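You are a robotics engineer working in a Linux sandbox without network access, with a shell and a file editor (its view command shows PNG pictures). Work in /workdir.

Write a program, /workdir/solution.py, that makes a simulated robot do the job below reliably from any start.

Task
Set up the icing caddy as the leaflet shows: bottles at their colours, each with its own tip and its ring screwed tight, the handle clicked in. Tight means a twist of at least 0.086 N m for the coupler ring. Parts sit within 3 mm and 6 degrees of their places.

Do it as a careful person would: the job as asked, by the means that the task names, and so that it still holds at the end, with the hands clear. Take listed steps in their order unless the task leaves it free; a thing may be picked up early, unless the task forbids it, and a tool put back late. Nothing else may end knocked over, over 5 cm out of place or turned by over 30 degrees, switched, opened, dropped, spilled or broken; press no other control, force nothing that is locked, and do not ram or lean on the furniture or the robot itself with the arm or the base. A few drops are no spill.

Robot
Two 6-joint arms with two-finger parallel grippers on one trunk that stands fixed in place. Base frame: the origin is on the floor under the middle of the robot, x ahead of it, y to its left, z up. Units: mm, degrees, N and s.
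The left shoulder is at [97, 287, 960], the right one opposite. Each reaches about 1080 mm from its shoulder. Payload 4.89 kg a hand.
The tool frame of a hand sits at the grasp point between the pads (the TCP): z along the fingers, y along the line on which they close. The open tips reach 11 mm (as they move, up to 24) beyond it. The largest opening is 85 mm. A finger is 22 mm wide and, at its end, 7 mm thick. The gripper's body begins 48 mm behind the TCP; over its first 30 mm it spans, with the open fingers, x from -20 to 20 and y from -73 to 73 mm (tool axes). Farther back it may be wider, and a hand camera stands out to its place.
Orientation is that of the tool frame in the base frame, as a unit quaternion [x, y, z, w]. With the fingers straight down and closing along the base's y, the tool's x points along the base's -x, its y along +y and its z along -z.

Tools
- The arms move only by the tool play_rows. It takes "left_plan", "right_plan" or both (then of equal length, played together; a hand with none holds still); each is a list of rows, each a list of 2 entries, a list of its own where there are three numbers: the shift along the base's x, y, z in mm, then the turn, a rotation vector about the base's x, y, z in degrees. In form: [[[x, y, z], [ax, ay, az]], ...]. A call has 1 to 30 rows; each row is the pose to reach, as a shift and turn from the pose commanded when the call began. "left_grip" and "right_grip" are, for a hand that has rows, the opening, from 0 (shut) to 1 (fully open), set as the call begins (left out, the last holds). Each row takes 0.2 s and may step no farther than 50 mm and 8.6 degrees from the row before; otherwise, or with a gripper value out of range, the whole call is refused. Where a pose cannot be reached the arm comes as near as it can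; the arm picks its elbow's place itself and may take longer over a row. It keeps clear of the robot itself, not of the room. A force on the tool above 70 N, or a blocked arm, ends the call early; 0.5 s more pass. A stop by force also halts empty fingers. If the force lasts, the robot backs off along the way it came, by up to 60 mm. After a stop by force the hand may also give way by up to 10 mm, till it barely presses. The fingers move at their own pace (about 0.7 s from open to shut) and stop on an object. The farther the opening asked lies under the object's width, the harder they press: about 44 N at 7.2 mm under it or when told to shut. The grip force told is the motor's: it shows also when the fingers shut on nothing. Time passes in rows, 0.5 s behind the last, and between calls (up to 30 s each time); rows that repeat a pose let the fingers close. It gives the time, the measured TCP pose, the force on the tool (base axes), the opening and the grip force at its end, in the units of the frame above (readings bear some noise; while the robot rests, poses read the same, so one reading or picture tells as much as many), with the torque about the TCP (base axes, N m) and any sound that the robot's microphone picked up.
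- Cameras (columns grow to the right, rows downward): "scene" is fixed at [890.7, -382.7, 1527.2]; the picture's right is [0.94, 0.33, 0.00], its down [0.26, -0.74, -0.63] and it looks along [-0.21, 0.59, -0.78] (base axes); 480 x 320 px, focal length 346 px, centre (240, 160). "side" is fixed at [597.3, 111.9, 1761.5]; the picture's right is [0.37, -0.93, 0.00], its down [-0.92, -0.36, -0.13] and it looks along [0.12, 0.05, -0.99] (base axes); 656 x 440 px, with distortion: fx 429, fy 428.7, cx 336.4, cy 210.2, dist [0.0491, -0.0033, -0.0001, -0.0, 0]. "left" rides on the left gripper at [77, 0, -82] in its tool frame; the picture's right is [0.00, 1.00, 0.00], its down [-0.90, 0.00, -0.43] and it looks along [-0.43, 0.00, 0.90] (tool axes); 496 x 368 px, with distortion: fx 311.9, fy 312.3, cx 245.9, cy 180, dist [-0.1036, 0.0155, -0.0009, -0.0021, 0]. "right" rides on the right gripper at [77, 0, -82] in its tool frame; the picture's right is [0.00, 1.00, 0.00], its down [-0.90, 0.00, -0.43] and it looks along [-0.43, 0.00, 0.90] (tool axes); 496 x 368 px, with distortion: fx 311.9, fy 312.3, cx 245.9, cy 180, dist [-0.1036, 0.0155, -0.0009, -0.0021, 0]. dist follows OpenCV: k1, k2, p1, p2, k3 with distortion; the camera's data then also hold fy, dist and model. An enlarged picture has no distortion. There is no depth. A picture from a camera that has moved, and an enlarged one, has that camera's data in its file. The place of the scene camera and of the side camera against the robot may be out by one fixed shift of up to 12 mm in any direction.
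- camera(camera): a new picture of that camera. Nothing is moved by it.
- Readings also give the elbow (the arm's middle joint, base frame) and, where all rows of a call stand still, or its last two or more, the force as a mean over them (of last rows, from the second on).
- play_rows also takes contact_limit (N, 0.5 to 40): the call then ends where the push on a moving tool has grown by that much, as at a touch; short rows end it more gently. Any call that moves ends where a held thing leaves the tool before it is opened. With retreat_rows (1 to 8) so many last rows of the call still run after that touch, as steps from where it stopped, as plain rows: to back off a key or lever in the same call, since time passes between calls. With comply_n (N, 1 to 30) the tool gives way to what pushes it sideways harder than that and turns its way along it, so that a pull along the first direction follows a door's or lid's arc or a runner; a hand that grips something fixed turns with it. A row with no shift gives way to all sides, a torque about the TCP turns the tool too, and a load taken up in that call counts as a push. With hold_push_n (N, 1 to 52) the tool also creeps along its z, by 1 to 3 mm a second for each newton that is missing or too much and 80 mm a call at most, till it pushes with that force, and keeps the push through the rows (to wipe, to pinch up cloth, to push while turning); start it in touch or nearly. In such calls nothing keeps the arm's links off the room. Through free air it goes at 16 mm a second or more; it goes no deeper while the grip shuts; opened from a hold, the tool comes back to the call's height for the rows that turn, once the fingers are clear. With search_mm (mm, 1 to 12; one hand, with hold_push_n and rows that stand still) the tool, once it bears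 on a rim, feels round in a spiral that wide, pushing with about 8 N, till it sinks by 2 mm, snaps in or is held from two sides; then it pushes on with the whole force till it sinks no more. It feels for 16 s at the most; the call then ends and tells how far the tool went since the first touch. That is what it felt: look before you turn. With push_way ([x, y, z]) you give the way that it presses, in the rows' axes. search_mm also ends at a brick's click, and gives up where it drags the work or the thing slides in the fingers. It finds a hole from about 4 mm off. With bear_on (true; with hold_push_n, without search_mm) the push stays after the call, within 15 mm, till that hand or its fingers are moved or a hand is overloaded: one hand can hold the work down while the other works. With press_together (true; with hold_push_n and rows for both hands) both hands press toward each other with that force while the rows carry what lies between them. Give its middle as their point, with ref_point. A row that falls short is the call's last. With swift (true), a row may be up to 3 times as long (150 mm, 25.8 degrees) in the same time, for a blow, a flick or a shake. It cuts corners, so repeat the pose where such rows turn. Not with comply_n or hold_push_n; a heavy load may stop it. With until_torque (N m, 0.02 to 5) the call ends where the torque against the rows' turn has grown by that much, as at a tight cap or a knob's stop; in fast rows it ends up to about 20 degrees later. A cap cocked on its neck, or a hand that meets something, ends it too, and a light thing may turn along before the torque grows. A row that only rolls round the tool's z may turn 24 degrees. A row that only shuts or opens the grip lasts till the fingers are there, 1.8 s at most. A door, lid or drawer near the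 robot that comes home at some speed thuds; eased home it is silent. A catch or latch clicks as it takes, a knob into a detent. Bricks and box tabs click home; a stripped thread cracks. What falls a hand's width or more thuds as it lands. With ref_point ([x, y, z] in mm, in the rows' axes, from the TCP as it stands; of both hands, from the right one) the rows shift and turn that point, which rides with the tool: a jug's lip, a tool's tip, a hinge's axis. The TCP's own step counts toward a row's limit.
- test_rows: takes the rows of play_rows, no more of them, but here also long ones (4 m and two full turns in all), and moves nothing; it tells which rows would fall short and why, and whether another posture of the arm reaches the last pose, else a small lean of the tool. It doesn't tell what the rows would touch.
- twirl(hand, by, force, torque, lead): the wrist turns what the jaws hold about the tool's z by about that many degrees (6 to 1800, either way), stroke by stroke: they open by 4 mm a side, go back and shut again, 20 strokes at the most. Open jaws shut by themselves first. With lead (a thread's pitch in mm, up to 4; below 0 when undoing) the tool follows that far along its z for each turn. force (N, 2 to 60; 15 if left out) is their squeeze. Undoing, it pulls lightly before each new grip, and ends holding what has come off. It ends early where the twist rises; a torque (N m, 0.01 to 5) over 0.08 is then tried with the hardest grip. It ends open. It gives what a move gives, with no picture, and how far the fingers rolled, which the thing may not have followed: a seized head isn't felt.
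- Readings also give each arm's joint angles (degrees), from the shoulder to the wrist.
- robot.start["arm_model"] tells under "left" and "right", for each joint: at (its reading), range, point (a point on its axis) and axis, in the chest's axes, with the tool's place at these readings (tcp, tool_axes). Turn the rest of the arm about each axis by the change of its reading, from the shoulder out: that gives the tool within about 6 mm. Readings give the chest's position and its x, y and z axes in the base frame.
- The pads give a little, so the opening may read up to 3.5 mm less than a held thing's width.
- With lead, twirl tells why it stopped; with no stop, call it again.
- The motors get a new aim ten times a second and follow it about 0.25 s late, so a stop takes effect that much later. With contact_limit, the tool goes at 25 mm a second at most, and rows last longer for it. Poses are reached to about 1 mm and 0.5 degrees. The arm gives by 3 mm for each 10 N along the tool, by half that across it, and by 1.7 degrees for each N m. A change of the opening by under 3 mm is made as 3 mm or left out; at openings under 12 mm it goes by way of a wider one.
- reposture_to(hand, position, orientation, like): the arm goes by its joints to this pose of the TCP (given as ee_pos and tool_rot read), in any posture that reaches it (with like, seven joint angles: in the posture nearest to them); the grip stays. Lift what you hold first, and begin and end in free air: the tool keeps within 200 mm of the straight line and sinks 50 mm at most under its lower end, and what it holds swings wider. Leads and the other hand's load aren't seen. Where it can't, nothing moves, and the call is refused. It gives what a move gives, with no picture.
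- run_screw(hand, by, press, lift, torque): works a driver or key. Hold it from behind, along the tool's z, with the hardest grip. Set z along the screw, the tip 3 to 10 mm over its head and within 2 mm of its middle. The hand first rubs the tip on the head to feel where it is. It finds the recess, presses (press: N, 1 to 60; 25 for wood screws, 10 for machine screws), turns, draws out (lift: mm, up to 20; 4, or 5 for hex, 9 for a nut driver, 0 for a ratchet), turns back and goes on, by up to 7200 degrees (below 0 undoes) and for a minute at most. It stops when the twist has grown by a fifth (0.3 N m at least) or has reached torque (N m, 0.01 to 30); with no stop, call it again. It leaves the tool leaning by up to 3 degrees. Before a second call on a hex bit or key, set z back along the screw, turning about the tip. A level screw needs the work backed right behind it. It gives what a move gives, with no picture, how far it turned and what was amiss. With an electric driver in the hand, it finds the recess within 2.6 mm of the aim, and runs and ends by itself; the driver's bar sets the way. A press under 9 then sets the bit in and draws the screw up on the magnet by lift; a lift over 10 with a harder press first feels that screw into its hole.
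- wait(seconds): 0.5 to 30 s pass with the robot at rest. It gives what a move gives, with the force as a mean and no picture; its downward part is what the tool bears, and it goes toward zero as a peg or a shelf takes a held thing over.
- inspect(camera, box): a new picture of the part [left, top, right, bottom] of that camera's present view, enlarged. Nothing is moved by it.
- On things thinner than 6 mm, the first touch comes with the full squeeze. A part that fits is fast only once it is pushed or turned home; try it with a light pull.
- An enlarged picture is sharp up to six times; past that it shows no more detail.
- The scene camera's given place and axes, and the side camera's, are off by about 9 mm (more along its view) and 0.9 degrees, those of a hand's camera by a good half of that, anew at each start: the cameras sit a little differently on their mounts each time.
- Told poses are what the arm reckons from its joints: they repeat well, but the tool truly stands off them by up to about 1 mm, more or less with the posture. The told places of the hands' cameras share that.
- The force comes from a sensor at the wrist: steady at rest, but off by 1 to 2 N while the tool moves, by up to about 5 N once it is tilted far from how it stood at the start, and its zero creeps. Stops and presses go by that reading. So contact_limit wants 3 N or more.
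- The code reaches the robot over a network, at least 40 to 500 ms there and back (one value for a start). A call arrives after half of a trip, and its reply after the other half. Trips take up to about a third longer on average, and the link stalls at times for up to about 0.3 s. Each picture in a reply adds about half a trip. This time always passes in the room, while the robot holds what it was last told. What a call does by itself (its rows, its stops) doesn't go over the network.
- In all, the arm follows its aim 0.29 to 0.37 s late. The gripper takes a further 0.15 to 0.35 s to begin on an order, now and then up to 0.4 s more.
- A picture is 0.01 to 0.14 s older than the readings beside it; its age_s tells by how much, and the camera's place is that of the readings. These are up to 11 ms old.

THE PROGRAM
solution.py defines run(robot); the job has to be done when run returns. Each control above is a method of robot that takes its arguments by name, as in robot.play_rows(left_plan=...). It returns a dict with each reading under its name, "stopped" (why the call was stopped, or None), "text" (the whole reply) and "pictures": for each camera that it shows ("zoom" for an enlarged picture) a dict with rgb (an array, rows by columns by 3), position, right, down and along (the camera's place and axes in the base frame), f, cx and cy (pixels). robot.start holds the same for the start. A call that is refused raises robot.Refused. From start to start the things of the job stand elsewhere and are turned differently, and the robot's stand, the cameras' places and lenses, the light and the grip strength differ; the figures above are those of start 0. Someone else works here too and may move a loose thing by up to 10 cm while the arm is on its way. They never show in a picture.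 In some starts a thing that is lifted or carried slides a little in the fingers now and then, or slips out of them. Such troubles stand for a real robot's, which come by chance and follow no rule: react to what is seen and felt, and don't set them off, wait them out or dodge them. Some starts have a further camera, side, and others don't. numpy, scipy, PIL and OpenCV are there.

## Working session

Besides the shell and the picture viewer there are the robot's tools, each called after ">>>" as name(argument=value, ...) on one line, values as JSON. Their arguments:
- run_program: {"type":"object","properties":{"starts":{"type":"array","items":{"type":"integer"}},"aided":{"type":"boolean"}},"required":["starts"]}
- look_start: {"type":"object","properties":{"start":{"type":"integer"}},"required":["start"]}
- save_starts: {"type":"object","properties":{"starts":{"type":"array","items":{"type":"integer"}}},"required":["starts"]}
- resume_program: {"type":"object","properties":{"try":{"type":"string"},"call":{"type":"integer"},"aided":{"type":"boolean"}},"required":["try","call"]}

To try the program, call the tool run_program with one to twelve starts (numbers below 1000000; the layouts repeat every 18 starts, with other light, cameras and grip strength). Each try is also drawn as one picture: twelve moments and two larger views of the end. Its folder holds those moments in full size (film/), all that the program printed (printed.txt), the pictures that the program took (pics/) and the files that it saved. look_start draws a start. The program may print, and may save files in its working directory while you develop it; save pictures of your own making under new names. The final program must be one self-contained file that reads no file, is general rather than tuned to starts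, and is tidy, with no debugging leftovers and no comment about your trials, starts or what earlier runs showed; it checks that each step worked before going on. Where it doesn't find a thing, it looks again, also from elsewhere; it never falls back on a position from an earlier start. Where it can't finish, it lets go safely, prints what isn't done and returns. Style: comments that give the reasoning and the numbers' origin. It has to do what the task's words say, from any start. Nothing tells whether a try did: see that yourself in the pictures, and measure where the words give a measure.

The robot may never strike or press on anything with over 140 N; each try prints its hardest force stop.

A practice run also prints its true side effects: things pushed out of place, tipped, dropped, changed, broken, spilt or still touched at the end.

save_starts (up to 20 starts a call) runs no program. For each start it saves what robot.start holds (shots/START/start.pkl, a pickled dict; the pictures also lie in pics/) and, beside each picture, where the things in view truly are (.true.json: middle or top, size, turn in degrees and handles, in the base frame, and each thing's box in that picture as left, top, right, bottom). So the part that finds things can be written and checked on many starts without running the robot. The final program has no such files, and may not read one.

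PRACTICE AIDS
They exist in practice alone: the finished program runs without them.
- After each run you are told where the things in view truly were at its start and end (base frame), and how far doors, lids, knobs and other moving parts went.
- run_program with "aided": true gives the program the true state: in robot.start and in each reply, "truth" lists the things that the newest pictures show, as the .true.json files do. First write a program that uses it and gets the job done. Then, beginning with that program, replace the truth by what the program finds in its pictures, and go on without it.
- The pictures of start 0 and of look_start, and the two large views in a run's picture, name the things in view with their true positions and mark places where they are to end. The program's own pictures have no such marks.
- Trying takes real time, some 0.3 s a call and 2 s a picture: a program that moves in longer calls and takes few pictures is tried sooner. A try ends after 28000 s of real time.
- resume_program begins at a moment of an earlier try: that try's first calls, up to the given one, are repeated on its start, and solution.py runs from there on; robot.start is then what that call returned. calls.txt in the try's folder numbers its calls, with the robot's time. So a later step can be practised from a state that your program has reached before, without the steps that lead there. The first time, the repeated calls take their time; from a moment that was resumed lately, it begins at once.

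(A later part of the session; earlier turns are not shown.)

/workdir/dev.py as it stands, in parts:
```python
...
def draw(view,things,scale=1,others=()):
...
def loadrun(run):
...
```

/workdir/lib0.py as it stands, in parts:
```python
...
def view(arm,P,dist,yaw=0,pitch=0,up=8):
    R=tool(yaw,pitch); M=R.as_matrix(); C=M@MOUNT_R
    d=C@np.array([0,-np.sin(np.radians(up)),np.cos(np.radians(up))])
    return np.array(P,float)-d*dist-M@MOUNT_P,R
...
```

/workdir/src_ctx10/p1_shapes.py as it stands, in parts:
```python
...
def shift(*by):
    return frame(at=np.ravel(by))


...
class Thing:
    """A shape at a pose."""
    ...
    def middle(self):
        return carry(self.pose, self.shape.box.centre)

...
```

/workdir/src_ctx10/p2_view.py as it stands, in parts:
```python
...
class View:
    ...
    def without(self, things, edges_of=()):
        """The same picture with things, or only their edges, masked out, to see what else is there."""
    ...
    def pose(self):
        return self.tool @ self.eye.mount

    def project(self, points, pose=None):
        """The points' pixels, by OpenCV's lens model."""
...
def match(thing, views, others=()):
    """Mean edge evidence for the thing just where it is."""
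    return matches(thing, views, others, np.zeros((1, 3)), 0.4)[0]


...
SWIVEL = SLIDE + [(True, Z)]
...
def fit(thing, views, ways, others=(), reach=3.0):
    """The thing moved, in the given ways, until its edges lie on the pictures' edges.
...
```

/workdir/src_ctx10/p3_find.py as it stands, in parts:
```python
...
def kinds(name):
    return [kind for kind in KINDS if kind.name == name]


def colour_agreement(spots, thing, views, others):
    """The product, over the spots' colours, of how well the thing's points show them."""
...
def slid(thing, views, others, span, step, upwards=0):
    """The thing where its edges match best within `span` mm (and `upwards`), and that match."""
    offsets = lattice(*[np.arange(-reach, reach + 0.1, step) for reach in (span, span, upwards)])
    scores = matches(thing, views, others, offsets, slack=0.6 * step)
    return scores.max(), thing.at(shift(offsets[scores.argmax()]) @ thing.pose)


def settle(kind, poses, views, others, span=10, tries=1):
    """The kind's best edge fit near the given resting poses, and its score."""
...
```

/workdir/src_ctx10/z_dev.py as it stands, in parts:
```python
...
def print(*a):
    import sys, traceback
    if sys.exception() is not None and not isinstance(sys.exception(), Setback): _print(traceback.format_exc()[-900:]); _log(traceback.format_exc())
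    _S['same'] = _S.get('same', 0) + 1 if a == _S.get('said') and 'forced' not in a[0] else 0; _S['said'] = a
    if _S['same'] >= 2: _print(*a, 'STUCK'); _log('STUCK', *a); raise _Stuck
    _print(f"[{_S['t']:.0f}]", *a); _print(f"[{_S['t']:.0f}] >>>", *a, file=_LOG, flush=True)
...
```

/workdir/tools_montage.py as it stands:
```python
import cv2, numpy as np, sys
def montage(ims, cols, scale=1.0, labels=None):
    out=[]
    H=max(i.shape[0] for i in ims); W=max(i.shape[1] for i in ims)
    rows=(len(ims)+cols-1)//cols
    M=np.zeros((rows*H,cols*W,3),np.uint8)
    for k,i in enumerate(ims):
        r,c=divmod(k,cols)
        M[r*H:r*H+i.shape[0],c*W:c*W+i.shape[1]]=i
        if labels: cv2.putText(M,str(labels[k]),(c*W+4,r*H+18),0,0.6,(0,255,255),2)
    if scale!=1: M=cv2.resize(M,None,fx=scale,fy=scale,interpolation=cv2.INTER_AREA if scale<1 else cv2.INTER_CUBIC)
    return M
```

```bash
cd /workdir && for s in 500 502 503; do echo == $s; grep -n -i "silver" runs/047_start$s/log.txt | cut -c1-200 | sed -n 1,45p; done
```

```text
== 500
6:[143]   close silver tip [757.1 -77.  757.1] tilt 0 edges 0.51 colour 0.90 
7:[143]       caddy:0.56 leaflet:0.73/0.31/0.28 rest:0.65/0.44/0.00 rack:0.66/0.17/0.12 pink bottle:0.42/0.15/0.08 green bottle:0.44 blue bottle:0.43/0.13 pink ring:0.58/0.55/0.55 green ring:0.55/0.55
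9:[143]       caddy [836. 200. 760.]; leaflet [1112.  279.  864.]; rest [836. 488. 757.]; rack [856. -26. 751.]; pink bottle [748. 375. 786.]; green bottle [671. 294. 786.]; blue bottle [835. 382. 786
35:[263] TAKE silver tip left cost 3.6 open 32 lean 6 yaw -15 -> lean 6 yaw 29 [911.2 185.1 739.6]
36:[270]   refit silver tip d [-0.1  0.1  0. ] turn [0. 0. 0.] m 0.50 #25
37:[287]   in hand silver tip d [-0.  0.  0.] turn [ 0.  0. -0.] m 0.52->0.52 w 17.3 g 19.7 #26 TRUE d [-0.1 -0.3 -0.4] tilt 0 (believed 0)
40:[302]   refit silver tip d [-0.1 -0.3  0. ] turn [-0. -0. -0.] m 0.48 #27
49:[460]   close silver tip [ 879.2 -192.7  746.9] tilt 105 edges 0.17 colour 0.53 
50:[460]   MISTAKEN silver tip
51:[470]   close silver tip [611.3 137.9 746.9] tilt 105 edges 0.11 colour 1.00 
52:[480]   close silver tip [ 754.4 -199.2  746.9] tilt 105 edges 0.14 colour 0.00 MISTAKEN
53:[494]   close silver tip [586.8 324.8 746.9] tilt 105 edges 0.19 colour 0.40 
54:[519]   tumble silver tip seed [ 790. -180.  756.] -> [ 792.1 -164.   763.4] tilt 60 score 0.15 #44 TRUE [911.0, 185.0, 757.0] 0
55:[539]   tumble silver tip seed [ 846. -172.  764.] -> [ 838.8 -164.4  762.4] tilt 78 score 0.16 #46 TRUE [911.0, 185.0, 757.0] 0
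56:[564]   tumble silver tip seed [858. 133. 851.] -> [874.6 117.  836.1] tilt 141 score 0.12 #48 TRUE [911.0, 185.0, 757.0] 0
57:[590]   tumble silver tip seed [857. 265. 851.] -> [848.3 269.4 835.5] tilt 116 score 0.10 #50 TRUE [911.0, 185.0, 757.0] 0
58:[616]   tumble silver tip seed [857. 200. 851.] -> [840.2 201.4 846.7] tilt 166 score 0.12 #52 TRUE [911.0, 185.0, 757.0] 0
59:[644]   tumble silver tip seed [918. 184. 764.] -> [904.6 169.6 784.3] tilt 74 score 0.11 #54 TRUE [911.0, 185.0, 757.0] 0
60:[664]   tumble silver tip seed [1098.   52.  804.] -> [1100.2   59.3  821.3] tilt 97 score 0.23 #56 TRUE [911.0, 185.0, 757.0] 0
61:[688]   tumble silver tip seed [614. -68. 756.] -> [598.8 -65.1 762. ] tilt 50 score 0.12 #58 TRUE [911.0, 185.0, 757.0] 0
62:[708]   tumble silver tip seed [1094.   44.  844.] -> [1098.6   51.1  868.2] tilt 86 score 0.24 #60 TRUE [911.0, 185.0, 757.0] 0
63:[733]   tumble silver tip seed [845.  45. 752.] -> [850.4  41.7 750.5] tilt 86 score 0.16 #62 TRUE [911.0, 185.0, 757.0] 0
64:[760]   tumble silver tip seed [871.  45. 752.] -> [853.4  30.6 750.3] tilt 136 score 0.12 #64 TRUE [911.0, 185.0, 757.0] 0
65:[781]   tumble silver tip seed [898.  46. 752.] -> [881.7  33.6 760. ] tilt 137 score 0.08 #66 TRUE [911.0, 185.0, 757.0] 0
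66:[806]   tumble silver tip [924.   76.5 752.1] nothing
67:[829]   tumble silver tip seed [924. 107. 752.] -> [907.6 103.8 765.9] tilt 116 score 0.06 #68 TRUE [911.0, 185.0, 757.0] 0
68:[855]   tumble silver tip seed [924. 138. 752.] -> [912.  116.6 765.9] tilt 80 score 0.08 #70 TRUE [911.0, 185.0, 757.0] 0
69:[889]   tumble silver tip seed [923. 169. 752.] -> [911.  184.9 757.4] tilt 1 score 0.29 #72 TRUE [911.0, 185.0, 757.0] 0
70:[914]   tumble silver tip seed [923. 200. 752.] -> [906.3 194.1 759.7] tilt 25 score 0.07 #74 TRUE [911.0, 185.0, 757.0] 0
71:[942]   tumble silver tip seed [923. 231. 752.] -> [912.  213.4 750.3] tilt 105 score 0.07 #76 TRUE [911.0, 185.0, 757.0] 0
72:[971]   tumble silver tip [922.9 261.3 752.1] nothing
73:[1003]   tumble silver tip seed [923. 292. 752.] -> [905.2 312.6 743.7] tilt 105 score 0.11 #78 TRUE [911.0, 185.0, 757.0] 0
74:[1032]   tumble silver tip seed [923. 323. 752.] -> [911.2 318.2 760.6] tilt 83 score 0.11 #80 TRUE [911.0, 185.0, 757.0] 0
75:[1058]   tumble silver tip [895.9 353.6 752.1] nothing
76:[1078]   tumble silver tip seed [870. 353. 752.] -> [866.1 344.7 769. ] tilt 93 score 0.07 #82 TRUE [911.0, 185.0, 757.0] 0
77:[1106]   tumble silver tip seed [843. 353. 752.] -> [834.4 340.4 744.7] tilt 104 score 0.13 #84 TRUE [911.0, 185.0, 757.0] 0
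78:[1106]       caddy:0.48/0.22 leaflet:0.71/0.31/0.27 rest:0.65/0.50/0.45 rack:0.63/0.26 <blue bottle 0.43> <pink bottle 0.48> <green bottle 0.50> pink ring:0.58/0.57/0.56 green ring:0.57/0.56/0.09 b
81:[1106] LOST silver tip [([911.0, 185.0, 757.0], 0)]
100:[1185] >>> Setback: the silver tip isn't in sight.
104:[1287]   close silver tip [ 877.4 -189.9  746.9] tilt 105 edges 0.19 colour 0.55 
105:[1295]   close silver tip [864.4 -30.5 756.9] tilt 105 edges 0.15 colour 0.21 
106:[1303]   close silver tip [863.4 -80.5 756.9] tilt 105 edges 0.13 colour 0.33 
107:[1318]   tumble silver tip seed [1102.   60.  756.] -> [1110.6   52.9  751.9] tilt 91 score 0.24 #107 TRUE [911.0, 185.0, 757.0] 0
108:[1331]   tumble silver tip seed [1106.   56.  812.] -> [1100.1   60.2  827.6] tilt 90 score 0.23 #109 TRUE [911.0, 185.0, 757.0] 0
109:[1355]   tumble silver tip seed [857. 265. 851.] -> [848.3 269.2 835.4] tilt 116 score 0.11 #111 TRUE [911.0, 185.0, 757.0] 0
== 502
6:[149]   close silver tip [844.9  17.8 756.9] tilt 0 edges 0.50 colour 1.00 
7:[149]       caddy:0.59 leaflet:0.79/0.33/0.32 rest:0.59/0.00/0.00 rack:0.64/0.20 pink bottle:0.45/0.23 green bottle:0.42/0.07 blue bottle:0.41/0.12 pink ring:0.59/0.56/0.55 green ring:0.56/0.55/0.10
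9:[149]       caddy [886. 249. 760.]; leaflet [1126.  258.  864.]; rest [914. 528. 757.]; rack [905.  24. 751.]; pink bottle [807. 436. 785.]; green bottle [740. 272. 785.]; blue bottle [930. 425. 785
35:[275] TAKE silver tip left cost 5.1 open 32 lean 6 yaw -30 -> lean 6 yaw -11 [960.5 198.3 739.6]
36:[282]   refit silver tip d [0.3 0.2 0. ] turn [0. 0. 0.] m 0.48 #25
37:[296]   in hand silver tip d [-0.  0. -0.] turn [-0.  0.  0.] m 0.48->0.48 w 16.7 g 24.0 #26 TRUE d [-0.3  0.5 -0.1] tilt 0 (believed 0)
40:[312]   refit silver tip d [-0.1 -1.   0. ] turn [-0.  0.  0.] m 0.46 #27
49:[467]   close silver tip [ 926.4 -140.7  746.7] tilt 105 edges 0.17 colour 0.53 
50:[476]   close silver tip [ 658.6 -153.1  746.7] tilt 105 edges 0.17 colour 0.99 
51:[485]   close silver tip [ 770.1 -162.3  746.7] tilt 105 edges 0.13 colour 0.08 MISTAKEN
52:[496]   close silver tip [635.2  -8.1 746.7] tilt 105 edges 0.15 colour 0.60 
53:[505]   close silver tip [910.8 -24.8 756.9] tilt 0 edges -0.06 colour 0.39 MISTAKEN
54:[528]   tumble silver tip seed [770. 576. 756.] -> [784.1 559.9 748.1] tilt 89 score 0.18 #46 TRUE [961.0, 198.0, 757.0] 0
55:[553]   tumble silver tip seed [966. 192. 764.] -> [956.4 200.6 760.7] tilt 9 score 0.14 #48 TRUE [961.0, 198.0, 757.0] 0
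56:[574]   tumble silver tip seed [910. 183. 851.] -> [897.4 173.  841.2] tilt 121 score 0.15 #50 TRUE [961.0, 198.0, 757.0] 0
57:[600]   tumble silver tip seed [906. 315. 851.] -> [897.6 317.8 834.5] tilt 116 score 0.12 #52 TRUE [961.0, 198.0, 757.0] 0
58:[624]   tumble silver tip seed [909. 250. 851.] -> [903.  253.3 828.5] tilt 117 score 0.17 #54 TRUE [961.0, 198.0, 757.0] 0
59:[643]   tumble silver tip seed [842. 536. 860.] -> [841.  531.6 863. ] tilt 156 score 0.07 #56 TRUE [961.0, 198.0, 757.0] 0
60:[673]   tumble silver tip seed [830. -72. 788.] -> [841.6 -57.6 799.1] tilt 59 score 0.11 #58 TRUE [961.0, 198.0, 757.0] 0
61:[700]   tumble silver tip seed [962. 240. 756.] -> [956.7 218.3 768.2] tilt 72 score 0.07 #60 TRUE [961.0, 198.0, 757.0] 0
62:[700]   tumble silver tip seed [1138.   24.  836.] -> [1118.     4.   815.9] tilt 0 score 0.00 #62 TRUE [961.0, 198.0, 757.0] 0
63:[730]   tumble silver tip seed [899.  95. 752.] -> [898.9  90.4 753.8] tilt 93 score 0.14 #62 TRUE [961.0, 198.0, 757.0] 0
64:[752]   tumble silver tip seed [925.  95. 752.] -> [915.5  84.1 757.6] tilt 118 score 0.07 #64 TRUE [961.0, 198.0, 757.0] 0
65:[773]   tumble silver tip seed [951.  96. 752.] -> [934.7  77.  749.7] tilt 81 score 0.11 #66 TRUE [961.0, 198.0, 757.0] 0
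66:[795]   tumble silver tip seed [977. 128. 752.] -> [965.9 133.6 765. ] tilt 103 score 0.10 #68 TRUE [961.0, 198.0, 757.0] 0
67:[817]   tumble silver tip seed [976. 158. 752.] -> [961.3 173.7 758.7] tilt 65 score 0.13 #70 TRUE [961.0, 198.0, 757.0] 0
68:[838]   tumble silver tip seed [976. 189. 752.] -> [955.6 207.4 755.9] tilt 90 score 0.02 #72 TRUE [961.0, 198.0, 757.0] 0
69:[859]   tumble silver tip seed [975. 220. 752.] -> [971.5 209.4 764.9] tilt 111 score 0.09 #74 TRUE [961.0, 198.0, 757.0] 0
70:[882]   tumble silver tip seed [974. 251. 752.] -> [994.9 259.9 765.6] tilt 127 score 0.12 #76 TRUE [961.0, 198.0, 757.0] 0
71:[900]   tumble silver tip seed [973. 282. 752.] -> [951.  290.2 756.9] tilt 124 score 0.10 #78 TRUE [961.0, 198.0, 757.0] 0
72:[925]   tumble silver tip seed [973. 312. 752.] -> [986.4 324.4 771.6] tilt 127 score 0.10 #80 TRUE [961.0, 198.0, 757.0] 0
73:[955]   tumble silver tip seed [972. 343. 752.] -> [962.  356.5 761.9] tilt 92 score 0.10 #82 TRUE [961.0, 198.0, 757.0] 0
74:[982]   tumble silver tip seed [971. 374. 752.] -> [960.6 362.9 751.2] tilt 97 score 0.05 #84 TRUE [961.0, 198.0, 757.0] 0
75:[1014]   tumble silver tip [943.9 404.  751.8] nothing
76:[1042]   tumble silver tip seed [918. 403. 752.] -> [910.6 399.1 767.6] tilt 57 score 0.08 #86 TRUE [961.0, 198.0, 757.0] 0
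77:[1068]   tumble silver tip seed [891. 403. 752.] -> [886.5 390.8 755.6] tilt 89 score 0.12 #88 TRUE [961.0, 198.0, 757.0] 0
78:[1068]       caddy:0.47 leaflet:0.76/0.33/0.29 rest:0.57/0.29/0.27 rack:0.62/0.45/0.32 <blue bottle 0.46> <pink bottle 0.50> <green bottle 0.51> pink ring:0.59/0.57/0.53 green ring:0.57/0.53/0.10 b
81:[1068] LOST silver tip [([961.0, 198.0, 757.0], 0)]
100:[1147] >>> Setback: the silver tip isn't in sight.
104:[1253]   close silver tip [ 926.4 -140.9  746.7] tilt 105 edges 0.20 colour 0.53 
105:[1262]   close silver tip [ 658.4 -160.9  746.7] tilt 105 edges 0.13 colour 0.99 
106:[1271]   close silver tip [ 659.3 -205.8  746.7] tilt 105 edges 0.16 colour 1.00 
107:[1281]   close silver tip [635.6  -6.6 746.7] tilt 105 edges 0.15 colour 0.61 
108:[1296]   tumble silver tip seed [1138.   36.  780.] -> [1118.    48.   759.9] tilt 30 score 0.00 #113 TRUE [961.0, 198.0, 757.0] 0
109:[1312]   tumble silver tip seed [770. 580. 756.] -> [787.1 593.9 761.5] tilt 16 score 0.07 #115 TRUE [961.0, 198.0, 757.0] 0
== 503
6:[152]   close silver tip [980.5  49.5 756.7] tilt 0 edges 0.49 colour 0.81 
7:[152]       caddy:0.60 leaflet:0.70/0.39/0.32 rest:0.53/0.45/0.42 rack:0.68/0.33 pink bottle:0.42/0.15/0.11 green bottle:0.45/0.09 blue bottle:0.45 pink ring:0.58/0.53/0.52 green ring:0.53/0.52/0.11
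9:[152]       caddy [836. 300. 760.]; leaflet [1097.  356.  864.]; rest [830. 570. 757.]; rack [856.  74. 751.]; pink bottle [693. 478. 785.]; green bottle [675. 399. 785.]; blue bottle [928. 488. 785
35:[279] TAKE silver tip left cost 8.7 open 32 lean 20 yaw -15 -> lean 20 yaw -15 [827.3 463.6 738.8]
36:[286]   refit silver tip d [-0. -0.  0.] turn [0. 0. 0.] m 0.45 #25
37:[307]   in hand silver tip d [ 0. -0. -0.] turn [-0.  0. -0.] m 0.55->0.55 w 16.7 g 20.1 #26 TRUE d [-0.1 -0.2 -0.4] tilt 1 (believed 0)
40:[324]   refit silver tip d [ 0.5 -0.5  0. ] turn [-0.  0. -0.] m 0.48 #27
49:[496]   close silver tip [1042.3 -136.   756.7] tilt 0 edges 0.15 colour 0.54 MISTAKEN
50:[503]   close silver tip [877.4 -90.1 746.5] tilt 105 edges 0.22 colour 0.42 MISTAKEN
51:[514]   close silver tip [665.5 -93.9 746.5] tilt 105 edges 0.13 colour 0.42 
52:[525]   close silver tip [587.3  56.5 746.5] tilt 105 edges 0.17 colour 0.51 
53:[534]   close silver tip [861.9  25.8 756.7] tilt 0 edges -0.03 colour 0.18 MISTAKEN
54:[551]   tumble silver tip [1086.   136.   755.7] nothing
55:[574]   tumble silver tip seed [802. -32. 780.] -> [807.8 -29.2 779.2] tilt 40 score 0.14 #46 TRUE [827.0, 463.0, 757.0] 0
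56:[600]   tumble silver tip seed [835. 255. 851.] -> [837.5 247.9 859.9] tilt 87 score 0.10 #48 TRUE [827.0, 463.0, 757.0] 0
57:[627]   tumble silver tip seed [837. 388. 851.] -> [843.8 387.2 828.8] tilt 139 score 0.13 #50 TRUE [827.0, 463.0, 757.0] 0
58:[654]   tumble silver tip seed [836. 322. 851.] -> [828.1 333.6 829. ] tilt 73 score 0.15 #52 TRUE [827.0, 463.0, 757.0] 0
59:[679]   tumble silver tip seed [842. -68. 780.] -> [848.1 -51.8 756.9] tilt 90 score 0.14 #54 TRUE [827.0, 463.0, 757.0] 0
60:[704]   tumble silver tip seed [690.  76. 764.] -> [689.7  52.7 749. ] tilt 118 score 0.20 #56 TRUE [827.0, 463.0, 757.0] 0
61:[733]   tumble silver tip seed [686. 160. 756.] -> [673.1 148.8 750.3] tilt 108 score 0.15 #58 TRUE [827.0, 463.0, 757.0] 0
62:[763]   tumble silver tip seed [830. 476. 756.] -> [837.  463.5 758.2] tilt 109 score 0.11 #60 TRUE [827.0, 463.0, 757.0] 0
63:[792]   tumble silver tip seed [823. 168. 752.] -> [811.7 181.7 762.2] tilt 90 score 0.07 #62 TRUE [827.0, 463.0, 757.0] 0
64:[821]   tumble silver tip seed [849. 168. 752.] -> [853.5 143.7 765.5] tilt 113 score 0.15 #64 TRUE [827.0, 463.0, 757.0] 0
65:[851]   tumble silver tip seed [876. 168. 752.] -> [857.6 149.4 758.2] tilt 133 score 0.13 #66 TRUE [827.0, 463.0, 757.0] 0
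66:[877]   tumble silver tip seed [902. 198. 752.] -> [893.7 187.4 756.9] tilt 89 score 0.12 #68 TRUE [827.0, 463.0, 757.0] 0
67:[906]   tumble silver tip seed [902. 229. 752.] -> [889.  210.1 765.7] tilt 27 score 0.07 #70 TRUE [827.0, 463.0, 757.0] 0
68:[934]   tumble silver tip seed [902. 260. 752.] -> [901.3 252.8 760.3] tilt 31 score 0.06 #72 TRUE [827.0, 463.0, 757.0] 0
69:[963]   tumble silver tip seed [902. 291. 752.] -> [898.6 287.5 769.3] tilt 121 score 0.08 #74 TRUE [827.0, 463.0, 757.0] 0
70:[990]   tumble silver tip seed [902. 322. 752.] -> [914.6 341.3 752.3] tilt 99 score 0.05 #76 TRUE [827.0, 463.0, 757.0] 0
71:[1019]   tumble silver tip seed [902. 352. 752.] -> [911.7 353.8 764. ] tilt 18 score 0.07 #78 TRUE [827.0, 463.0, 757.0] 0
72:[1049]   tumble silver tip seed [902. 383. 752.] -> [916.8 367.6 773.5] tilt 72 score 0.05 #80 TRUE [827.0, 463.0, 757.0] 0
73:[1078]   tumble silver tip seed [902. 414. 752.] -> [891.8 433.2 750.7] tilt 88 score 0.08 #82 TRUE [827.0, 463.0, 757.0] 0
74:[1108]   tumble silver tip seed [902. 445. 752.] -> [891.  435.5 758. ] tilt 77 score 0.07 #84 TRUE [827.0, 463.0, 757.0] 0
75:[1140]   tumble silver tip seed [875. 476. 752.] -> [858.8 459.5 776.9] tilt 63 score 0.07 #86 TRUE [827.0, 463.0, 757.0] 0
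76:[1170]   tumble silver tip seed [849. 476. 752.] -> [838.8 473.6 753.8] tilt 146 score 0.05 #88 TRUE [827.0, 463.0, 757.0] 0
77:[1199]   tumble silver tip seed [823. 476. 752.] -> [825.6 462.3 757.1] tilt 7 score 0.16 #90 TRUE [827.0, 463.0, 757.0] 0
78:[1199]       caddy:0.54 leaflet:0.77/0.37/0.31 rest:0.55/0.41/0.39 rack:0.64/0.31/0.10 <blue bottle 0.49> <pink bottle 0.50> <green bottle 0.53> pink ring:0.59/0.58/0.55 green ring:0.58/0.55/0.10 b
81:[1199] LOST silver tip [([827.0, 463.0, 757.0], 0)]
101:[1427]   close silver tip [1042.  -135.8  756.7] tilt 0 edges 0.16 colour 0.59 
102:[1436]   close silver tip [677.8 -92.4 746.5] tilt 105 edges 0.17 colour 0.31 MISTAKEN
103:[1446]   close silver tip [880.3 -90.  746.5] tilt 105 edges 0.21 colour 0.42 MISTAKEN
104:[1457]   close silver tip [587.3  39.7 746.5] tilt 105 edges 0.17 colour 0.51 
105:[1467]   close silver tip [581.6  96.7 746.5] tilt 105 edges 0.16 colour 0.66 
106:[1484]   tumble silver tip seed [1102.  140.  812.] -> [1122.6  142.6  820.6] tilt 115 score 0.32 #117 TRUE [827.0, 463.0, 757.0] 0
107:[1510]   tumble silver tip seed [674. 260. 756.] -> [658.7 241.8 762.2] tilt 41 score 0.18 #119 TRUE [827.0, 463.0, 757.0] 0
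```

```bash
cd /workdir && cat > t_sil.py <<'E'
from dev import *
ims=[]
for run,ts,true in (('047_start500',(644,889),(911,185,757)),('047_start502',(553,838),(961,198,757)),('047_start503',(763,1199),(827,463,757))):
    V,job=loadrun(run)
    print(run,len(V),[round(v.t) for v in V][-12:])
    for t in ts:
        W=[v for v in V if v.t<=t+0.6][-3:]
        for v in W:
            print(t,round(v.t), v.project(np.array(true,float)), v.pose[:3,3])
            im=np.clip(v.rgb/v.eye.grey*95,0,255).astype(np.uint8)[:,:,::-1]
            ims.append(cv2.resize(im,(300,224)))
cv2.imwrite('v/a.png',montage(ims,6))
E
python t_sil.py
```

```text
047_start500 327 [2488, 2492, 2502, 2517, 2523, 2528, 2539, 2542, 2548, 2563, 2567, 2576]
644 631 [236.66 155.24] [838.36 252.2  936.32]
644 636 [274.96 165.58] [863.59  93.77 936.15]
644 644 [225.92 169.75] [945.41 328.61 903.84]
889 873 [235.98 127.12] [871.27 260.73 924.12]
889 879 [321.23 222.4 ] [869.34  78.4  924.54]
889 889 [169.79 217.  ] [977.78 187.73 945.77]
047_start502 325 [2352, 2356, 2366, 2382, 2388, 2398, 2411, 2417, 2427, 2440, 2444, 2453]
553 544 [229.96 150.6 ] [934.88 340.44 897.72]
553 549 [274.29 164.  ] [862.06 150.91 930.6 ]
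553 553 [253.03 149.85] [877.63 260.2  931.91]
838 828 [238.95 140.83] [887.16 257.67 918.94]
838 832 [311.32 181.32] [892.5  114.19 919.5 ]
838 838 [196.63 175.45] [937.14 380.86 924.98]
047_start503 400 [3268, 3274, 3283, 3296, 3301, 3310, 3325, 3329, 3338, 3352, 3358, 3362]
763 748 [203.23 174.23] [680.04 417.08 905.45]
763 753 [224.36 235.54] [813.14 539.47 966.46]
763 763 [281.47 158.44] [892.41 376.49 943.5 ]
1199 1183 [196.54 204.17] [671.48 416.11 902.17]
1199 1189 [255.48 244.21] [806.8  538.44 962.75]
1199 1199 [274.37 159.92] [915.68 403.65 938.77]
```

View /workdir/v/a.png

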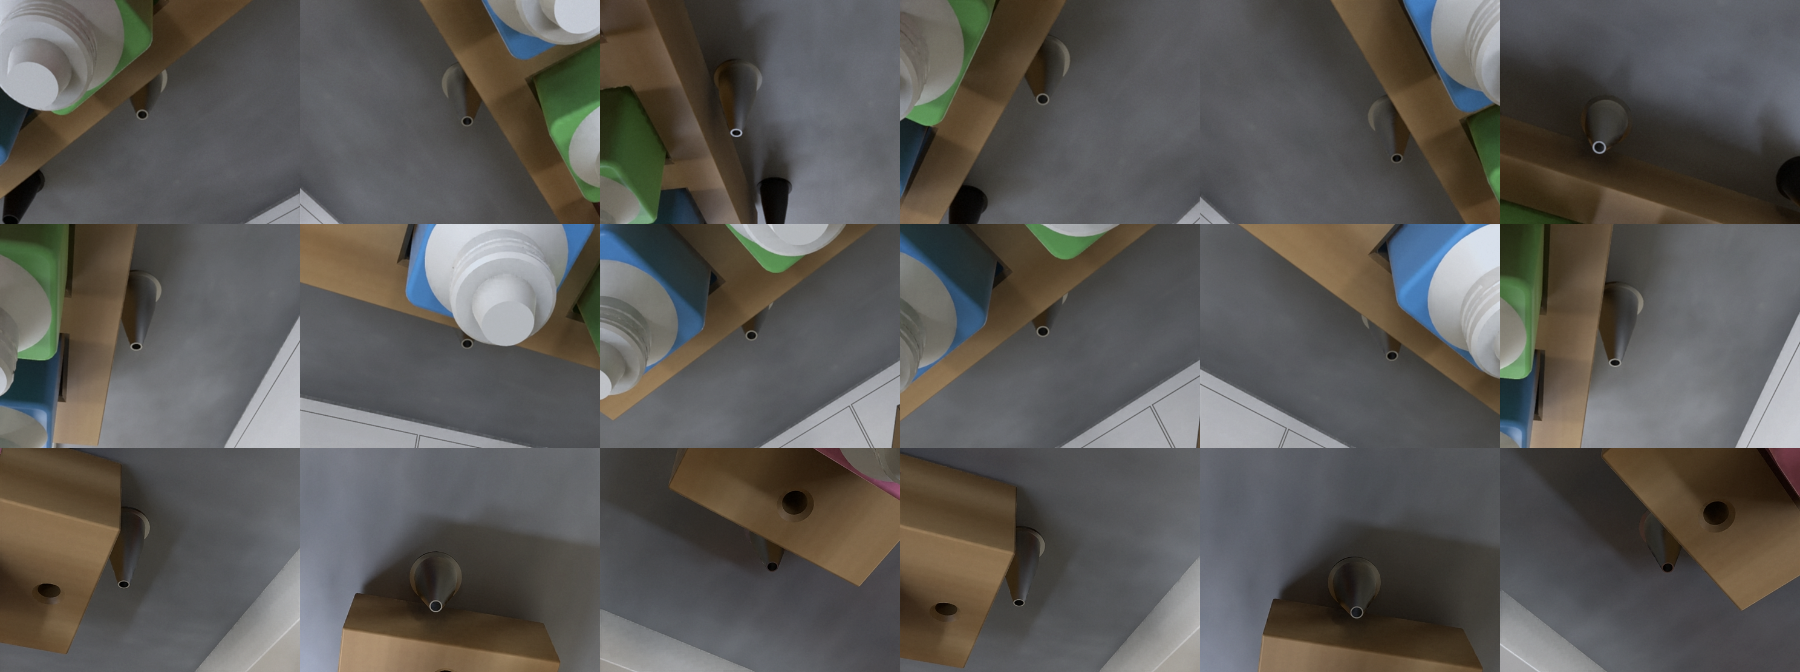

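```bash
cd /workdir && sed -n 1,384p src/p2_view.py | grep -n "def " ; sed -n '/^def seen_edges/,/^def fit(/p' src/p2_view.py
```

```text
10:def finger_reach(opening):
15:def finger_parts(opening):
26:def pad_edges(side):
40:    def __init__(self):
47:    def __init__(self, picture, tool, opening, eye):
56:    def without(self, things, edges_of=()):
70:    def pose(self):
73:    def project(self, points, pose=None):
86:    def pixels_per_mm(self, point):
89:    def cached(self, key, make):
94:    def room_mask(self):
96:        def make():
106:    def mask(self):
109:    def hull(self, points):
112:    def shows(self, pixels):
115:    def colour(self):
119:    def blurred(self, blur):
122:    def looks(self, name):
127:    def slopes(self, blur):
129:        def make():
137:def ramp(values, none, full):
144:def colour_class(view, name):
167:def sample(image, pixels):
182:def hidden(points, eye, things):
195:def seen_edges(thing, view, others=()):
207:def edge_evidence(view, pixels, normals, blur):
216:def matches(thing, views, others, offsets, slack):
232:def match(thing, views, others=()):
237:def nearest_edges(view, pixels, normals, reach):
258:def nudge(pose, ways, amounts, pivot):
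272:def edge_equations(thing, view, ways, mount_ways, others, within):
287:def solve_robustly(equations):
301:def fit(thing, views, ways, others=(), reach=3.0):
313:def fit_held_part(held, view):
327:def fit_held_handle(handle, whole, close):
340:    def rating(pose, slack):
352:def finger_gauge(views):
358:def calibrate_on_fingers(views):
368:def calibrate_on_thing(thing, views, gauge_views, others=()):
def seen_edges(thing, view, others=()):
    """The thing's edge points that the view should show, and their normals in the picture."""
    eye = view.pose[:3, 3]
    points, tangents = thing.shape.edges(carry(inverse(thing.pose), eye))
    points, tangents = carry(thing.pose, points), tangents @ thing.pose[:3, :3].T
    pixels = view.project(points)
    along = view.project(points + 0.1 * tangents) - pixels
    keep = view.shows(pixels)
    keep[keep] = ~hidden(points[keep], eye, [thing, *others])
    return points[keep], unit(along[keep])[:, ::-1] * (1, -1)


def edge_evidence(view, pixels, normals, blur):
    """Near 1 on a clear edge of that direction, 0 on a plain surface, below 0 across an edge."""
    xx, xy, yy = np.moveaxis(sample(view.slopes(blur), pixels), -1, 0)
    across = xx * normals[:, 0] ** 2 + 2 * xy * normals[:, 0] * normals[:, 1] + yy * normals[:, 1] ** 2
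    across, along = np.sqrt(np.maximum(across, 0)), np.sqrt(np.maximum(xx + yy - across, 0))
    grain = max(0.08 / blur, 0.04)  # a few times what plain bench shows at that blur
    return (across - along) / (across + along + grain)


def matches(thing, views, others, offsets, slack):
    """Mean edge evidence for the thing at each of the offsets, give or take `slack` mm."""
    total, count = np.zeros(len(offsets)), 10.0  # a few edge points alone are not to convince
    for view in views:
        points, normals = seen_edges(thing, view, others)
        if len(points):
            scale = view.pixels_per_mm(thing.middle)
            blur = 1.5 ** round(np.log(max(1.0, slack * scale)) / np.log(1.5))
            # Points that crowd together, as on a rim seen edge on, share one vote.
            flat = view.project(points) / (scale * thing.shape.pitch)
            votes = 1 / np.exp(-2 * cdist(flat, flat, "sqeuclidean")).sum(1)
            total += edge_evidence(view, view.project(points + offsets[:, None]), normals, blur) @ votes
            count += votes.sum()
    return total / count


def match(thing, views, others=()):
    """Mean edge evidence for the thing just where it is."""
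    return matches(thing, views, others, np.zeros((1, 3)), 0.4)[0]


def nearest_edges(view, pixels, normals, reach):
    """For each pixel, the way along its normal to the likeliest edge, and that edge's weight.

    A parabola through the steepest three samples places the edge to a part of a pixel. A step of
    0.08 of the bench's grey, about twice the grain, gets half weight.
    """
    steps = np.arange(-np.ceil(reach) - 2, np.ceil(reach) + 2.1, 0.5)
    across = pixels[:, None] + steps[:, None] * normals[:, None]
    aside = normals[:, None, ::-1] * (1.5, -1.5)
    profile = sum(sample(view.colour(), across + k * aside) for k in (-1, 0, 1)) / 3
    slope = np.linalg.norm(profile[:, 4:] - profile[:, :-4], axis=-1)
    slope *= view.shows(across)[:, 2:-2]
    steps = steps[2:-2]
    inner = slope[:, 1:-1]
    peaks = np.sqrt(inner) * (inner >= slope[:, :-2]) * (inner > slope[:, 2:])
    k = 1 + np.argmax(peaks * np.exp(-(steps[1:-1] / reach) ** 2), 1)
    before, top, after = (slope[np.arange(len(k)), k + d] for d in (-1, 0, 1))
    between = np.clip(0.5 * (after - before) / np.maximum(2 * top - before - after, 1e-6), -1, 1)
    return steps[k] + 0.5 * between, peaks.any(1) * top ** 2 / (top ** 2 + 0.08 ** 2)


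def nudge(pose, ways, amounts, pivot):
    """The pose moved along and turned about axes: `ways` holds (is it a turn, axis) pairs."""
    for (turns, axis), amount in zip(ways, amounts):
        pose = (turn(axis, amount, pivot) if turns else shift(amount * axis)) @ pose
    return pose


SLIDE = [(False, X), (False, Y)]
SWIVEL = SLIDE + [(True, Z)]
RISE = [(False, Z)]
TILT = [(True, X), (True, Y)]
ANY_WAY = SWIVEL + RISE + TILT


def edge_equations(thing, view, ways, mount_ways, others, within):
    """Per edge point: how it moves with each way, how far the picture's edge is, and a weight."""
    points, normals = seen_edges(thing, view, others)
    if not len(points):
        return np.zeros((0, len(ways) + len(mount_ways) + 2))
    pixels = view.project(points)
    reach = max(within * view.pixels_per_mm(thing.middle), 1.5)
    miss, weight = nearest_edges(view, pixels, normals, reach)
    moved = [view.project(carry(nudge(np.eye(4), [way], [0.01], thing.middle), points)) for way in ways]
    moved += [view.project(points, view.pose @ nudge(np.eye(4), [way], [0.01], 0 * Z))
              for way in mount_ways]
    rates = [((m - pixels) * normals).sum(1) / 0.01 for m in moved]
    return np.column_stack([np.array(rates + [miss]).T / reach, weight])


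def solve_robustly(equations):
    """Least squares with Cauchy weights, so that stray edges lose their say.

    A little damping keeps still whatever the pictures don't determine.
    """
    rates, misses, weights = equations[:, :-2], equations[:, -2], equations[:, -1]
    step = np.zeros(rates.shape[1])
    for _ in range(5):
        w = weights / (1 + ((misses - rates @ step) / 0.35) ** 2)
        step = np.linalg.solve(rates.T @ (w[:, None] * rates) + 0.02 * np.eye(len(step)),
                               rates.T @ (w * misses))
    return step


def fit(thing, views, ways, others=(), reach=3.0):
```

```bash
cd /workdir && cat > t_sil2.py <<'E'
from dev import *
kind=kinds('silver tip')[0]
ims=[]
for run,ts,true in (('047_start500',(644,889),(911.2,185.1)),('047_start502',(553,838),(960.5,198.3)),('047_start503',(763,1199),(827.3,463.6))):
    V,job=loadrun(run); b=job.bench
    for t in ts:
        W=[v for v in V if v.t<=t+0.6][-3:]
        things=dict(W[-1].things); seed=things.pop('silver tip'); others=list(things.values())
        th=Thing('silver tip',kind.shape,shift(*true,b.level))
        th=fit(th,W,SWIVEL,others,reach=1.5)
        print(run,t,th.middle,'edges',round(match(th,W,others),2),[round(match(th,[w],others),2) for w in W],'col',round(colour_agreement(kind.skin,th,W,others),2))
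        base=np.r_[seed.middle[:2],b.level]
        e,s=settle(kind,[shift(base)@st for st in kind.stances],W,others,span=20,tries=6)
        print('    settle',round(e,2),s.middle,round(s.tilt),round(colour_agreement(kind.skin,s,W,others),2))
        for w in W: ims.append(cv2.resize(draw(w,[th],1,others),(300,224)))
cv2.imwrite('v/a.png',montage(ims,6))
E
python t_sil2.py
```

```text
047_start500 644 [911.   184.69 757.09] edges 0.4 [np.float64(0.36), np.float64(0.29), np.float64(0.36)] col 0.49
    settle 0.4 [911.   184.7  757.09] 0 0.49
047_start500 889 [911.07 184.87 757.09] edges 0.4 [np.float64(0.34), np.float64(0.3), np.float64(0.36)] col 0.54
    settle 0.4 [911.07 184.87 757.09] 0 0.54
047_start502 553 [959.82 197.12 756.85] edges 0.37 [np.float64(0.38), np.float64(0.15), np.float64(0.21)] col 0.51
    settle 0.14 [956.19 182.94 746.67] 105 0.32
047_start502 838 [959.82 197.48 756.85] edges 0.38 [np.float64(0.23), np.float64(0.21), np.float64(0.39)] col 0.48
    settle 0.2 [958.71 178.63 746.67] 105 0.4
047_start503 763 [826.88 463.24 756.73] edges 0.4 [np.float64(0.34), np.float64(0.39), np.float64(0.22)] col 0.44
    settle 0.15 [809.64 459.52 746.54] 105 0.2
047_start503 1199 [827.17 463.17 756.73] edges 0.42 [np.float64(0.36), np.float64(0.38), np.float64(0.29)] col 0.43
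    settle 0.18 [847.45 453.74 746.54] 105 0.09
```

```bash
cd /workdir && sed -n 44,194p src/p2_view.py; cat t_stray.py | head -50
```

```text
class View:
    """One picture from a hand, with the tool's pose and opening as it was taken."""

    def __init__(self, picture, tool, opening, eye):
        self.picture, self.rgb = picture, picture["rgb"]
        self.tool, self.opening, self.eye = tool, opening, eye
        self.focal = np.array([picture["f"], picture.get("fy", picture["f"])])
        self.centre = np.array([picture["cx"], picture["cy"]]) - 0.5  # pixel 0 spans 0 to 1
        self.dist = picture.get("dist")
        self.size = np.array(self.rgb.shape[1::-1])
        self.cache, self.narrowed = {}, None

    def without(self, things, edges_of=()):
        """The same picture with things, or only their edges, masked out, to see what else is there."""
        other, mask = copy.copy(self), self.room_mask().copy()
        for thing in things:
            edges = thing.shape.edges(carry(inverse(thing.pose), self.pose[:3, 3]))[0]
            hull = self.hull(carry(thing.pose, edges))
            cv2.polylines(cv2.fillConvexPoly(mask, hull, 0), [hull], True, 0, 7)
        for thing in edges_of:
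            for pixel in self.project(seen_edges(thing, self, edges_of)[0]).round().astype(int):
                cv2.circle(mask, pixel, 4, 0, -1)
        other.narrowed, other.cache = mask, collections.ChainMap({}, self.cache)
        return other

    @property
    def pose(self):
        return self.tool @ self.eye.mount

    def project(self, points, pose=None):
        """The points' pixels, by OpenCV's lens model."""
        local = carry(inverse(self.pose if pose is None else pose), points)
        xy = local[..., :2] / np.maximum(local[..., 2:], 1.0)
        if self.dist is not None:
            k1, k2, p1, p2, k3 = self.dist
            x, y = xy[..., 0], xy[..., 1]
            r2 = np.minimum(x * x + y * y, 2.0)  # the polynomial holds only inside the picture
            radial = 1 + r2 * (k1 + r2 * (k2 + r2 * k3))
            xy = np.stack([x * radial + 2 * p1 * x * y + p2 * (r2 + 2 * x * x),
                           y * radial + p1 * (r2 + 2 * y * y) + 2 * p2 * x * y], -1)
        return xy * self.focal + self.centre

    def pixels_per_mm(self, point):
        return self.focal[0] / max(carry(inverse(self.pose), point)[2], 20.0)

    def cached(self, key, make):
        if key not in self.cache:
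            self.cache[key] = make()
        return self.cache[key]

    def room_mask(self):
        """1 where the picture shows the room, 0 on the hand's own fingers and along the border."""
        def make():
            mask = np.ones(self.rgb.shape[:2], np.uint8)
            for part in [] if self.opening is None else finger_parts(self.opening):
                between = np.vstack([part * s + part[k] * (1 - s)
                                     for k in range(len(part)) for s in (0.33, 1)])
                cv2.fillConvexPoly(mask, self.hull(carry(self.tool, between)), 0)
            margin = int(0.8 * self.pixels_per_mm(self.tool[:3, 3])) + 1
            return cv2.erode(mask, np.ones((2 * margin + 1,) * 2, np.uint8), borderValue=0)
        return self.cached(("room", self.eye.calibrated), make)

    def mask(self):
        return self.room_mask() if self.narrowed is None else self.narrowed

    def hull(self, points):
        return cv2.convexHull(self.project(points).clip(-5000, 5000).astype(np.int32))

    def shows(self, pixels):
        return sample(self.mask(), pixels) > 0

    def colour(self):
        """The picture in units of the bench's grey, which takes out brightness and colour cast."""
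        return self.cached("colour", lambda: self.blurred(0.7))

    def blurred(self, blur):
        return cv2.GaussianBlur((self.rgb / self.eye.grey).astype("f4"), (0, 0), blur)

    def looks(self, name):
        """How much, from 0 to 1, each pixel looks like the named colour."""
        key = ("looks", name, name in ("busy", "calm") and self.narrowed is not None)
        return self.cached(key, lambda: colour_class(self, name).astype("f4"))

    def slopes(self, blur):
        """The colour gradient's products (xx, xy, yy), scaled so that a step reads as its height."""
        def make():
            image = np.sqrt(self.blurred(blur)) * float(2.5 * np.hypot(blur, 0.8))
            gx, gy = (cv2.Sobel(image, -1, i, 1 - i) / 8 for i in (1, 0))
            products = np.dstack([(gx * gx).sum(2), (gx * gy).sum(2), (gy * gy).sum(2)])
            return products * self.room_mask()[..., None]
        return self.cached(("slopes", blur), make)


def ramp(values, none, full):
    return np.clip((values - none) / (full - none), 0, 1)


HUES = {"pink": -32, "green": 114, "blue": -155, "wood": 38, "gold": 48}  # measured on the parts


def colour_class(view, name):
    """Hue and saturation are taken from logarithms, where shade doesn't change them.

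    Against the bench (brightness 0.8 to 1.4), white parts measure 1.5 to 2.7 and the black tip
    about 0.4. Coloured parts have a saturation of 0.3 to 1.1, grey ones of less than 0.15.
    """
    image = view.colour()
    red, green, blue = np.moveaxis(np.log(image + 0.01), -1, 0)
    bright, coloured = image.max(2), ramp(np.ptp([red, green, blue], axis=0), 0.16, 0.32)
    if name in HUES:
        hue = np.degrees(np.arctan2((green - blue) * 0.866, red - (green + blue) / 2))
        return coloured * ramp(abs(wrap(hue - HUES[name])), 32, 18) * ramp(bright, 0.3, 0.5)
    if name in ("busy", "calm"):  # the silver tip mirrors the bench; only its sharp detail shows it
        xx, _, yy = np.moveaxis(view.slopes(1.0), -1, 0)
        busy = ramp(cv2.GaussianBlur(np.sqrt(xx + yy).clip(0, 0.4) * view.mask(), (0, 0), 2.5), 0.05, 0.2)
        return busy if name == "busy" else 1 - busy
    white = (1 - coloured) * ramp(bright, 1.3, 1.6)
    return {"white": white, "not white": 1 - white, "colourless": 1 - coloured,
            "black": ramp(bright, 0.65, 0.45),
            "silver": (1 - coloured) * ramp(bright, 0.3, 0.5) * ramp(bright, 2.1, 1.5),
            "clutter": np.maximum(ramp(bright, 1.6, 1.8), coloured * ramp(bright, 0.6, 0.8))}[name]


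def sample(image, pixels):
    """The image's values at any array of pixel positions; 0 outside it."""
    flat = np.asarray(pixels, "f4").reshape(-1, 2).clip(-9, 9000)
    rows = np.resize(flat, (len(flat) // 1024 + 1, 1024, 2))  # remap wants a picture-like array
    values = cv2.remap(image, rows, None, cv2.INTER_LINEAR).reshape((-1,) + image.shape[2:])
    return values[:len(flat)].reshape(np.shape(pixels)[:-1] + image.shape[2:])


# ---------------------------------------------------------------------------------------------
# Fitting a shape's edges to pictures
# ---------------------------------------------------------------------------------------------

SIGHT_STEPS = np.cumsum(np.linspace(0.8, 14, 22))  # finer near the edge, out to 160 mm


def hidden(points, eye, things):
    """Which points the things hide from a camera at `eye`."""
    way = points[:, None] + SIGHT_STEPS[:, None] * unit(eye - points)[:, None]
    result = np.zeros(len(points), bool)
    if len(points):
        low, high = way.min((0, 1)), way.max((0, 1))
        for thing in things:
            corners = carry(thing.pose, thing.shape.bounds)
            if np.all(corners.min(0) < high) and np.all(corners.max(0) > low):
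                result |= (thing.distance(way, 0) < -0.2).any(1)
    return result


from dev import *
for tag,s,V,things,d in stray_cases():
    c=np.array(s['truth']['centre']); t0=time.time()
    if c[2]<758: continue
    for k,(n,p) in enumerate(s['strays']): things['stray%d'%k]=Thing(n,SHAPE_OF(n),p)
    b=Bench(None,None); b.things=things; things.pop(s['name'],None); b.level,b.ground,b.wall=d['level'],d['ground'],d['wall']
    ov=Overview(V[:9],*SEARCH_AREA); b.clutter=Clutter(ov.without(b.others()),b.level)
    S=b.stray_places(s['name'],ov)
    D=[np.linalg.norm(p-c) for p in S[:30]]; k=next((i for i,x in enumerate(D) if x<(45 if 'bottle' in s['name'] else 25)),-1)
    print(tag,s['name'],c.round(),s['truth']['tilt'],'rank',k,'' if k<0 else f'd {(S[k]-c).round()}',len(S),f'{time.time()-t0:.0f}s')
```

```bash
cd /workdir && cat > t_sil3.py <<'E'
from dev import *
kind=kinds('silver tip')[0]
def blanked(view,things):
    v=view.without(things); m=v.narrowed.astype('f4'); v=copy.copy(v); v.cache={}
    img=view.rgb.astype('f4')
    fill=cv2.GaussianBlur(img*m[...,None],(0,0),12)/(cv2.GaussianBlur(m,(0,0),12)[...,None]+1e-6)
    v.rgb=np.where(m[...,None]>0,img,fill); v.narrowed=None
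    return v
for run,ts,true in (('047_start500',(644,889,914),(911.2,185.1)),('047_start502',(553,838,859),(960.5,198.3)),('047_start503',(763,1170,1199),(827.3,463.6))):
    V,job=loadrun(run); b=job.bench
    for t in ts:
        W=[v for v in V if v.t<=t+0.6][-3:]
        things=dict(W[-1].things); seed=things.pop('silver tip'); others=list(things.values())
        base=np.r_[seed.middle[:2],b.level]; out=[]
        def rep(tag,e,s): out.append(f"{tag} {e:.2f} d{np.linalg.norm(s.middle[:2]-true):.0f} t{s.tilt:.0f}")
        t0=time.time()
        rep('stand',*settle(kind,[shift(base)],W,others,span=24,tries=1))
        rep('all25',*settle(kind,[shift(base)@st for st in kind.stances],W,others,span=24,tries=25))
        s=slid(Thing(kind.name,kind.shape,shift(base)),W,others,24,1)[1]; s=fit(s,W,SWIVEL,others,reach=2); rep('fine',match(s,W,others),s)
        B=[blanked(w,others) for w in W]
        rep('blank',*settle(kind,[shift(base)@st for st in kind.stances],B,others,span=24,tries=6))
        print(run,t,np.round(base[:2]-true),' | '.join(out),f'{time.time()-t0:.0f}s')
E
python t_sil3.py
```

```text
047_start500 644 [ 7. -1.] stand 0.40 d0 t0 | all25 0.40 d0 t0 | fine 0.40 d0 t0 | blank 0.39 d0 t0 4s
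047_start500 889 [ 12. -16.] stand 0.40 d0 t0 | all25 0.40 d0 t0 | fine 0.40 d0 t0 | blank 0.09 d25 t105 4s
047_start500 914 [12. 15.] stand 0.11 d13 t0 | all25 0.29 d7 t105 | fine 0.44 d0 t0 | blank 0.36 d0 t0 4s
047_start502 553 [ 6. -6.] stand 0.11 d22 t0 | all25 0.17 d24 t105 | fine 0.37 d1 t0 | blank 0.13 d16 t105 3s
047_start502 838 [15. -9.] stand 0.15 d9 t0 | all25 0.20 d20 t105 | fine 0.37 d1 t0 | blank 0.34 d1 t0 3s
047_start502 859 [14. 22.] stand 0.40 d1 t0 | all25 0.40 d1 t0 | fine 0.40 d1 t0 | blank 0.09 d4 t105 4s
047_start503 763 [ 3. 12.] stand 0.40 d1 t0 | all25 0.40 d1 t0 | fine 0.40 d1 t0 | blank 0.13 d9 t105 3s
047_start503 1170 [22. 12.] stand 0.44 d1 t0 | all25 0.44 d1 t0 | fine 0.44 d1 t0 | blank 0.42 d1 t0 3s
047_start503 1199 [-5. 12.] stand 0.24 d22 t0 | all25 0.24 d22 t0 | fine 0.42 d0 t0 | blank 0.13 d11 t0 3s
```

```bash
cd /workdir && ls data | head -60; sed -n 1,30p t_close.py; sed -n 1,30p t_ident7.py; nproc
```

```text
18.pkl
19.pkl
20.pkl
21.pkl
22.pkl
23.pkl
24.pkl
25.pkl
26.pkl
27.pkl
28.pkl
29.pkl
30.pkl
31.pkl
32.pkl
33.pkl
34.pkl
35.pkl
36.pkl
41.pkl
43.pkl
close_017_start0.pkl
close_017_start1.pkl
close_017_start2.pkl
close_017_start3.pkl
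close_017_start4.pkl
close_017_start6.pkl
close_018_start0.pkl
close_018_start1.pkl
close_018_start2.pkl
close_018_start3.pkl
close_018_start4.pkl
close_018_start6.pkl
close_019_start10.pkl
close_019_start11.pkl
close_019_start13.pkl
close_019_start14.pkl
close_019_start2.pkl
close_019_start3.pkl
close_019_start7.pkl
hcases.pkl
hcases2.pkl
href.pkl
ident0.pkl
ident1.pkl
mounts.pkl
rest.pkl
rival0.pkl
rival1.pkl
tipbright.pkl
tipcases.pkl
from dev import *
import collections
def identify0(name,seed,close,things,level):
    others=list(things.values()); base=np.r_[seed.middle[:2],level]
    levels=(0,RACK_TOP) if things['rack'].distance(base[None])[0]<12 else (0,)
    fits=[]
    for kind in kinds(name):
        poses=[shift(base+l*Z)@s for l in levels for s in kind.stances]
        edges,thing=settle(kind,poses,close,others,span=14,tries=6)
        fits.append((edges*np.sqrt(colour_agreement(kind,thing,close,others,('busy','calm'))),thing))
    return apart(fits)[0]
def evaluate(identify,pat='*',sel=lambda tag,name,tr:True,show=True):
    R=collections.defaultdict(list); t0=time.time(); bad=[]
    for tag,name,seed,V,things,level,tr in close_cases(pat):
        if not sel(tag,name,tr): continue
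        s,th=identify(name,seed,V,things,level)
        key=('ring' if 'ring' in name else name, None if tr is None else tr['tilt']>45)
        e=0 if tr is None else np.linalg.norm((th.middle-tr['centre'])[:2]); da=0
        if tr is not None:
            da=abs(th.tilt-tr['tilt'])
        R[key].append((s,e,da))
        if tr is not None and (e>2 or da>8 or s<0.3): bad.append(f'{tag} {name} s{s:.2f} e{e:.1f} a{da:.0f}')
    for k in sorted(R,key=str):
        a=np.array(R[k]); print(k,len(a),'score',np.percentile(a[:,0],[0,10,50,100]),'err',np.percentile(a[:,1],[50,90,100]),'ang',np.percentile(a[:,2],[50,100]))
    print(round(time.time()-t0),'s;',len(bad),'bad',bad[:6] if show else '')
SEL=lambda tag,name,tr: 'tip' in name and (tr is None or tr['tilt']>45 or hash(tag)%3==0 or 'silver' in name)
if __name__=='__main__':
    evaluate(identify0,sel=SEL)
from dev import *
import collections
R=pickle.load(open('data/tipcases.pkl','rb')); I={**pickle.load(open('data/ident0.pkl','rb')),**pickle.load(open('data/ident1.pkl','rb'))}
G=collections.defaultdict(list)
P=np.vstack([circle(z*Z,r,1.5)[0] for z in range(4,28,3) for r in [np.interp(z,(1,12.8,34),(9.2,8.15,2))*0.8]])
out={}
for k,res in sorted(I.items()):
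    r=R[k]; tr=r['truth']
    if not tr: continue
    n=tr['name'].split()[0]+' tip'
    if n[0]=='g' or res[n][0]<0.28: continue
    V,things=tipcase(r); pts=carry(res[n][2],P)
    c=np.vstack([sample(v.colour(),v.project(pts))[v.shows(v.project(pts))] for v in V]); b=c.max(1); sat=np.ptp(np.log(c+0.01),axis=1)
    G[n,tr['tilt']>45].append(np.r_[np.percentile(b,(10,25,50,75,90)),b.mean(),np.median(sat)]); out[k]=(n,b,sat)
    if k in (292,305,307,157,251,313): print(k,n,G[n,tr['tilt']>45][-1])
for key,a in G.items():
    print(key,len(a)); print(np.percentile(a,(0,10,50,90,100),axis=0))
pickle.dump(out,open('data/tipbright.pkl','wb'))
2
```

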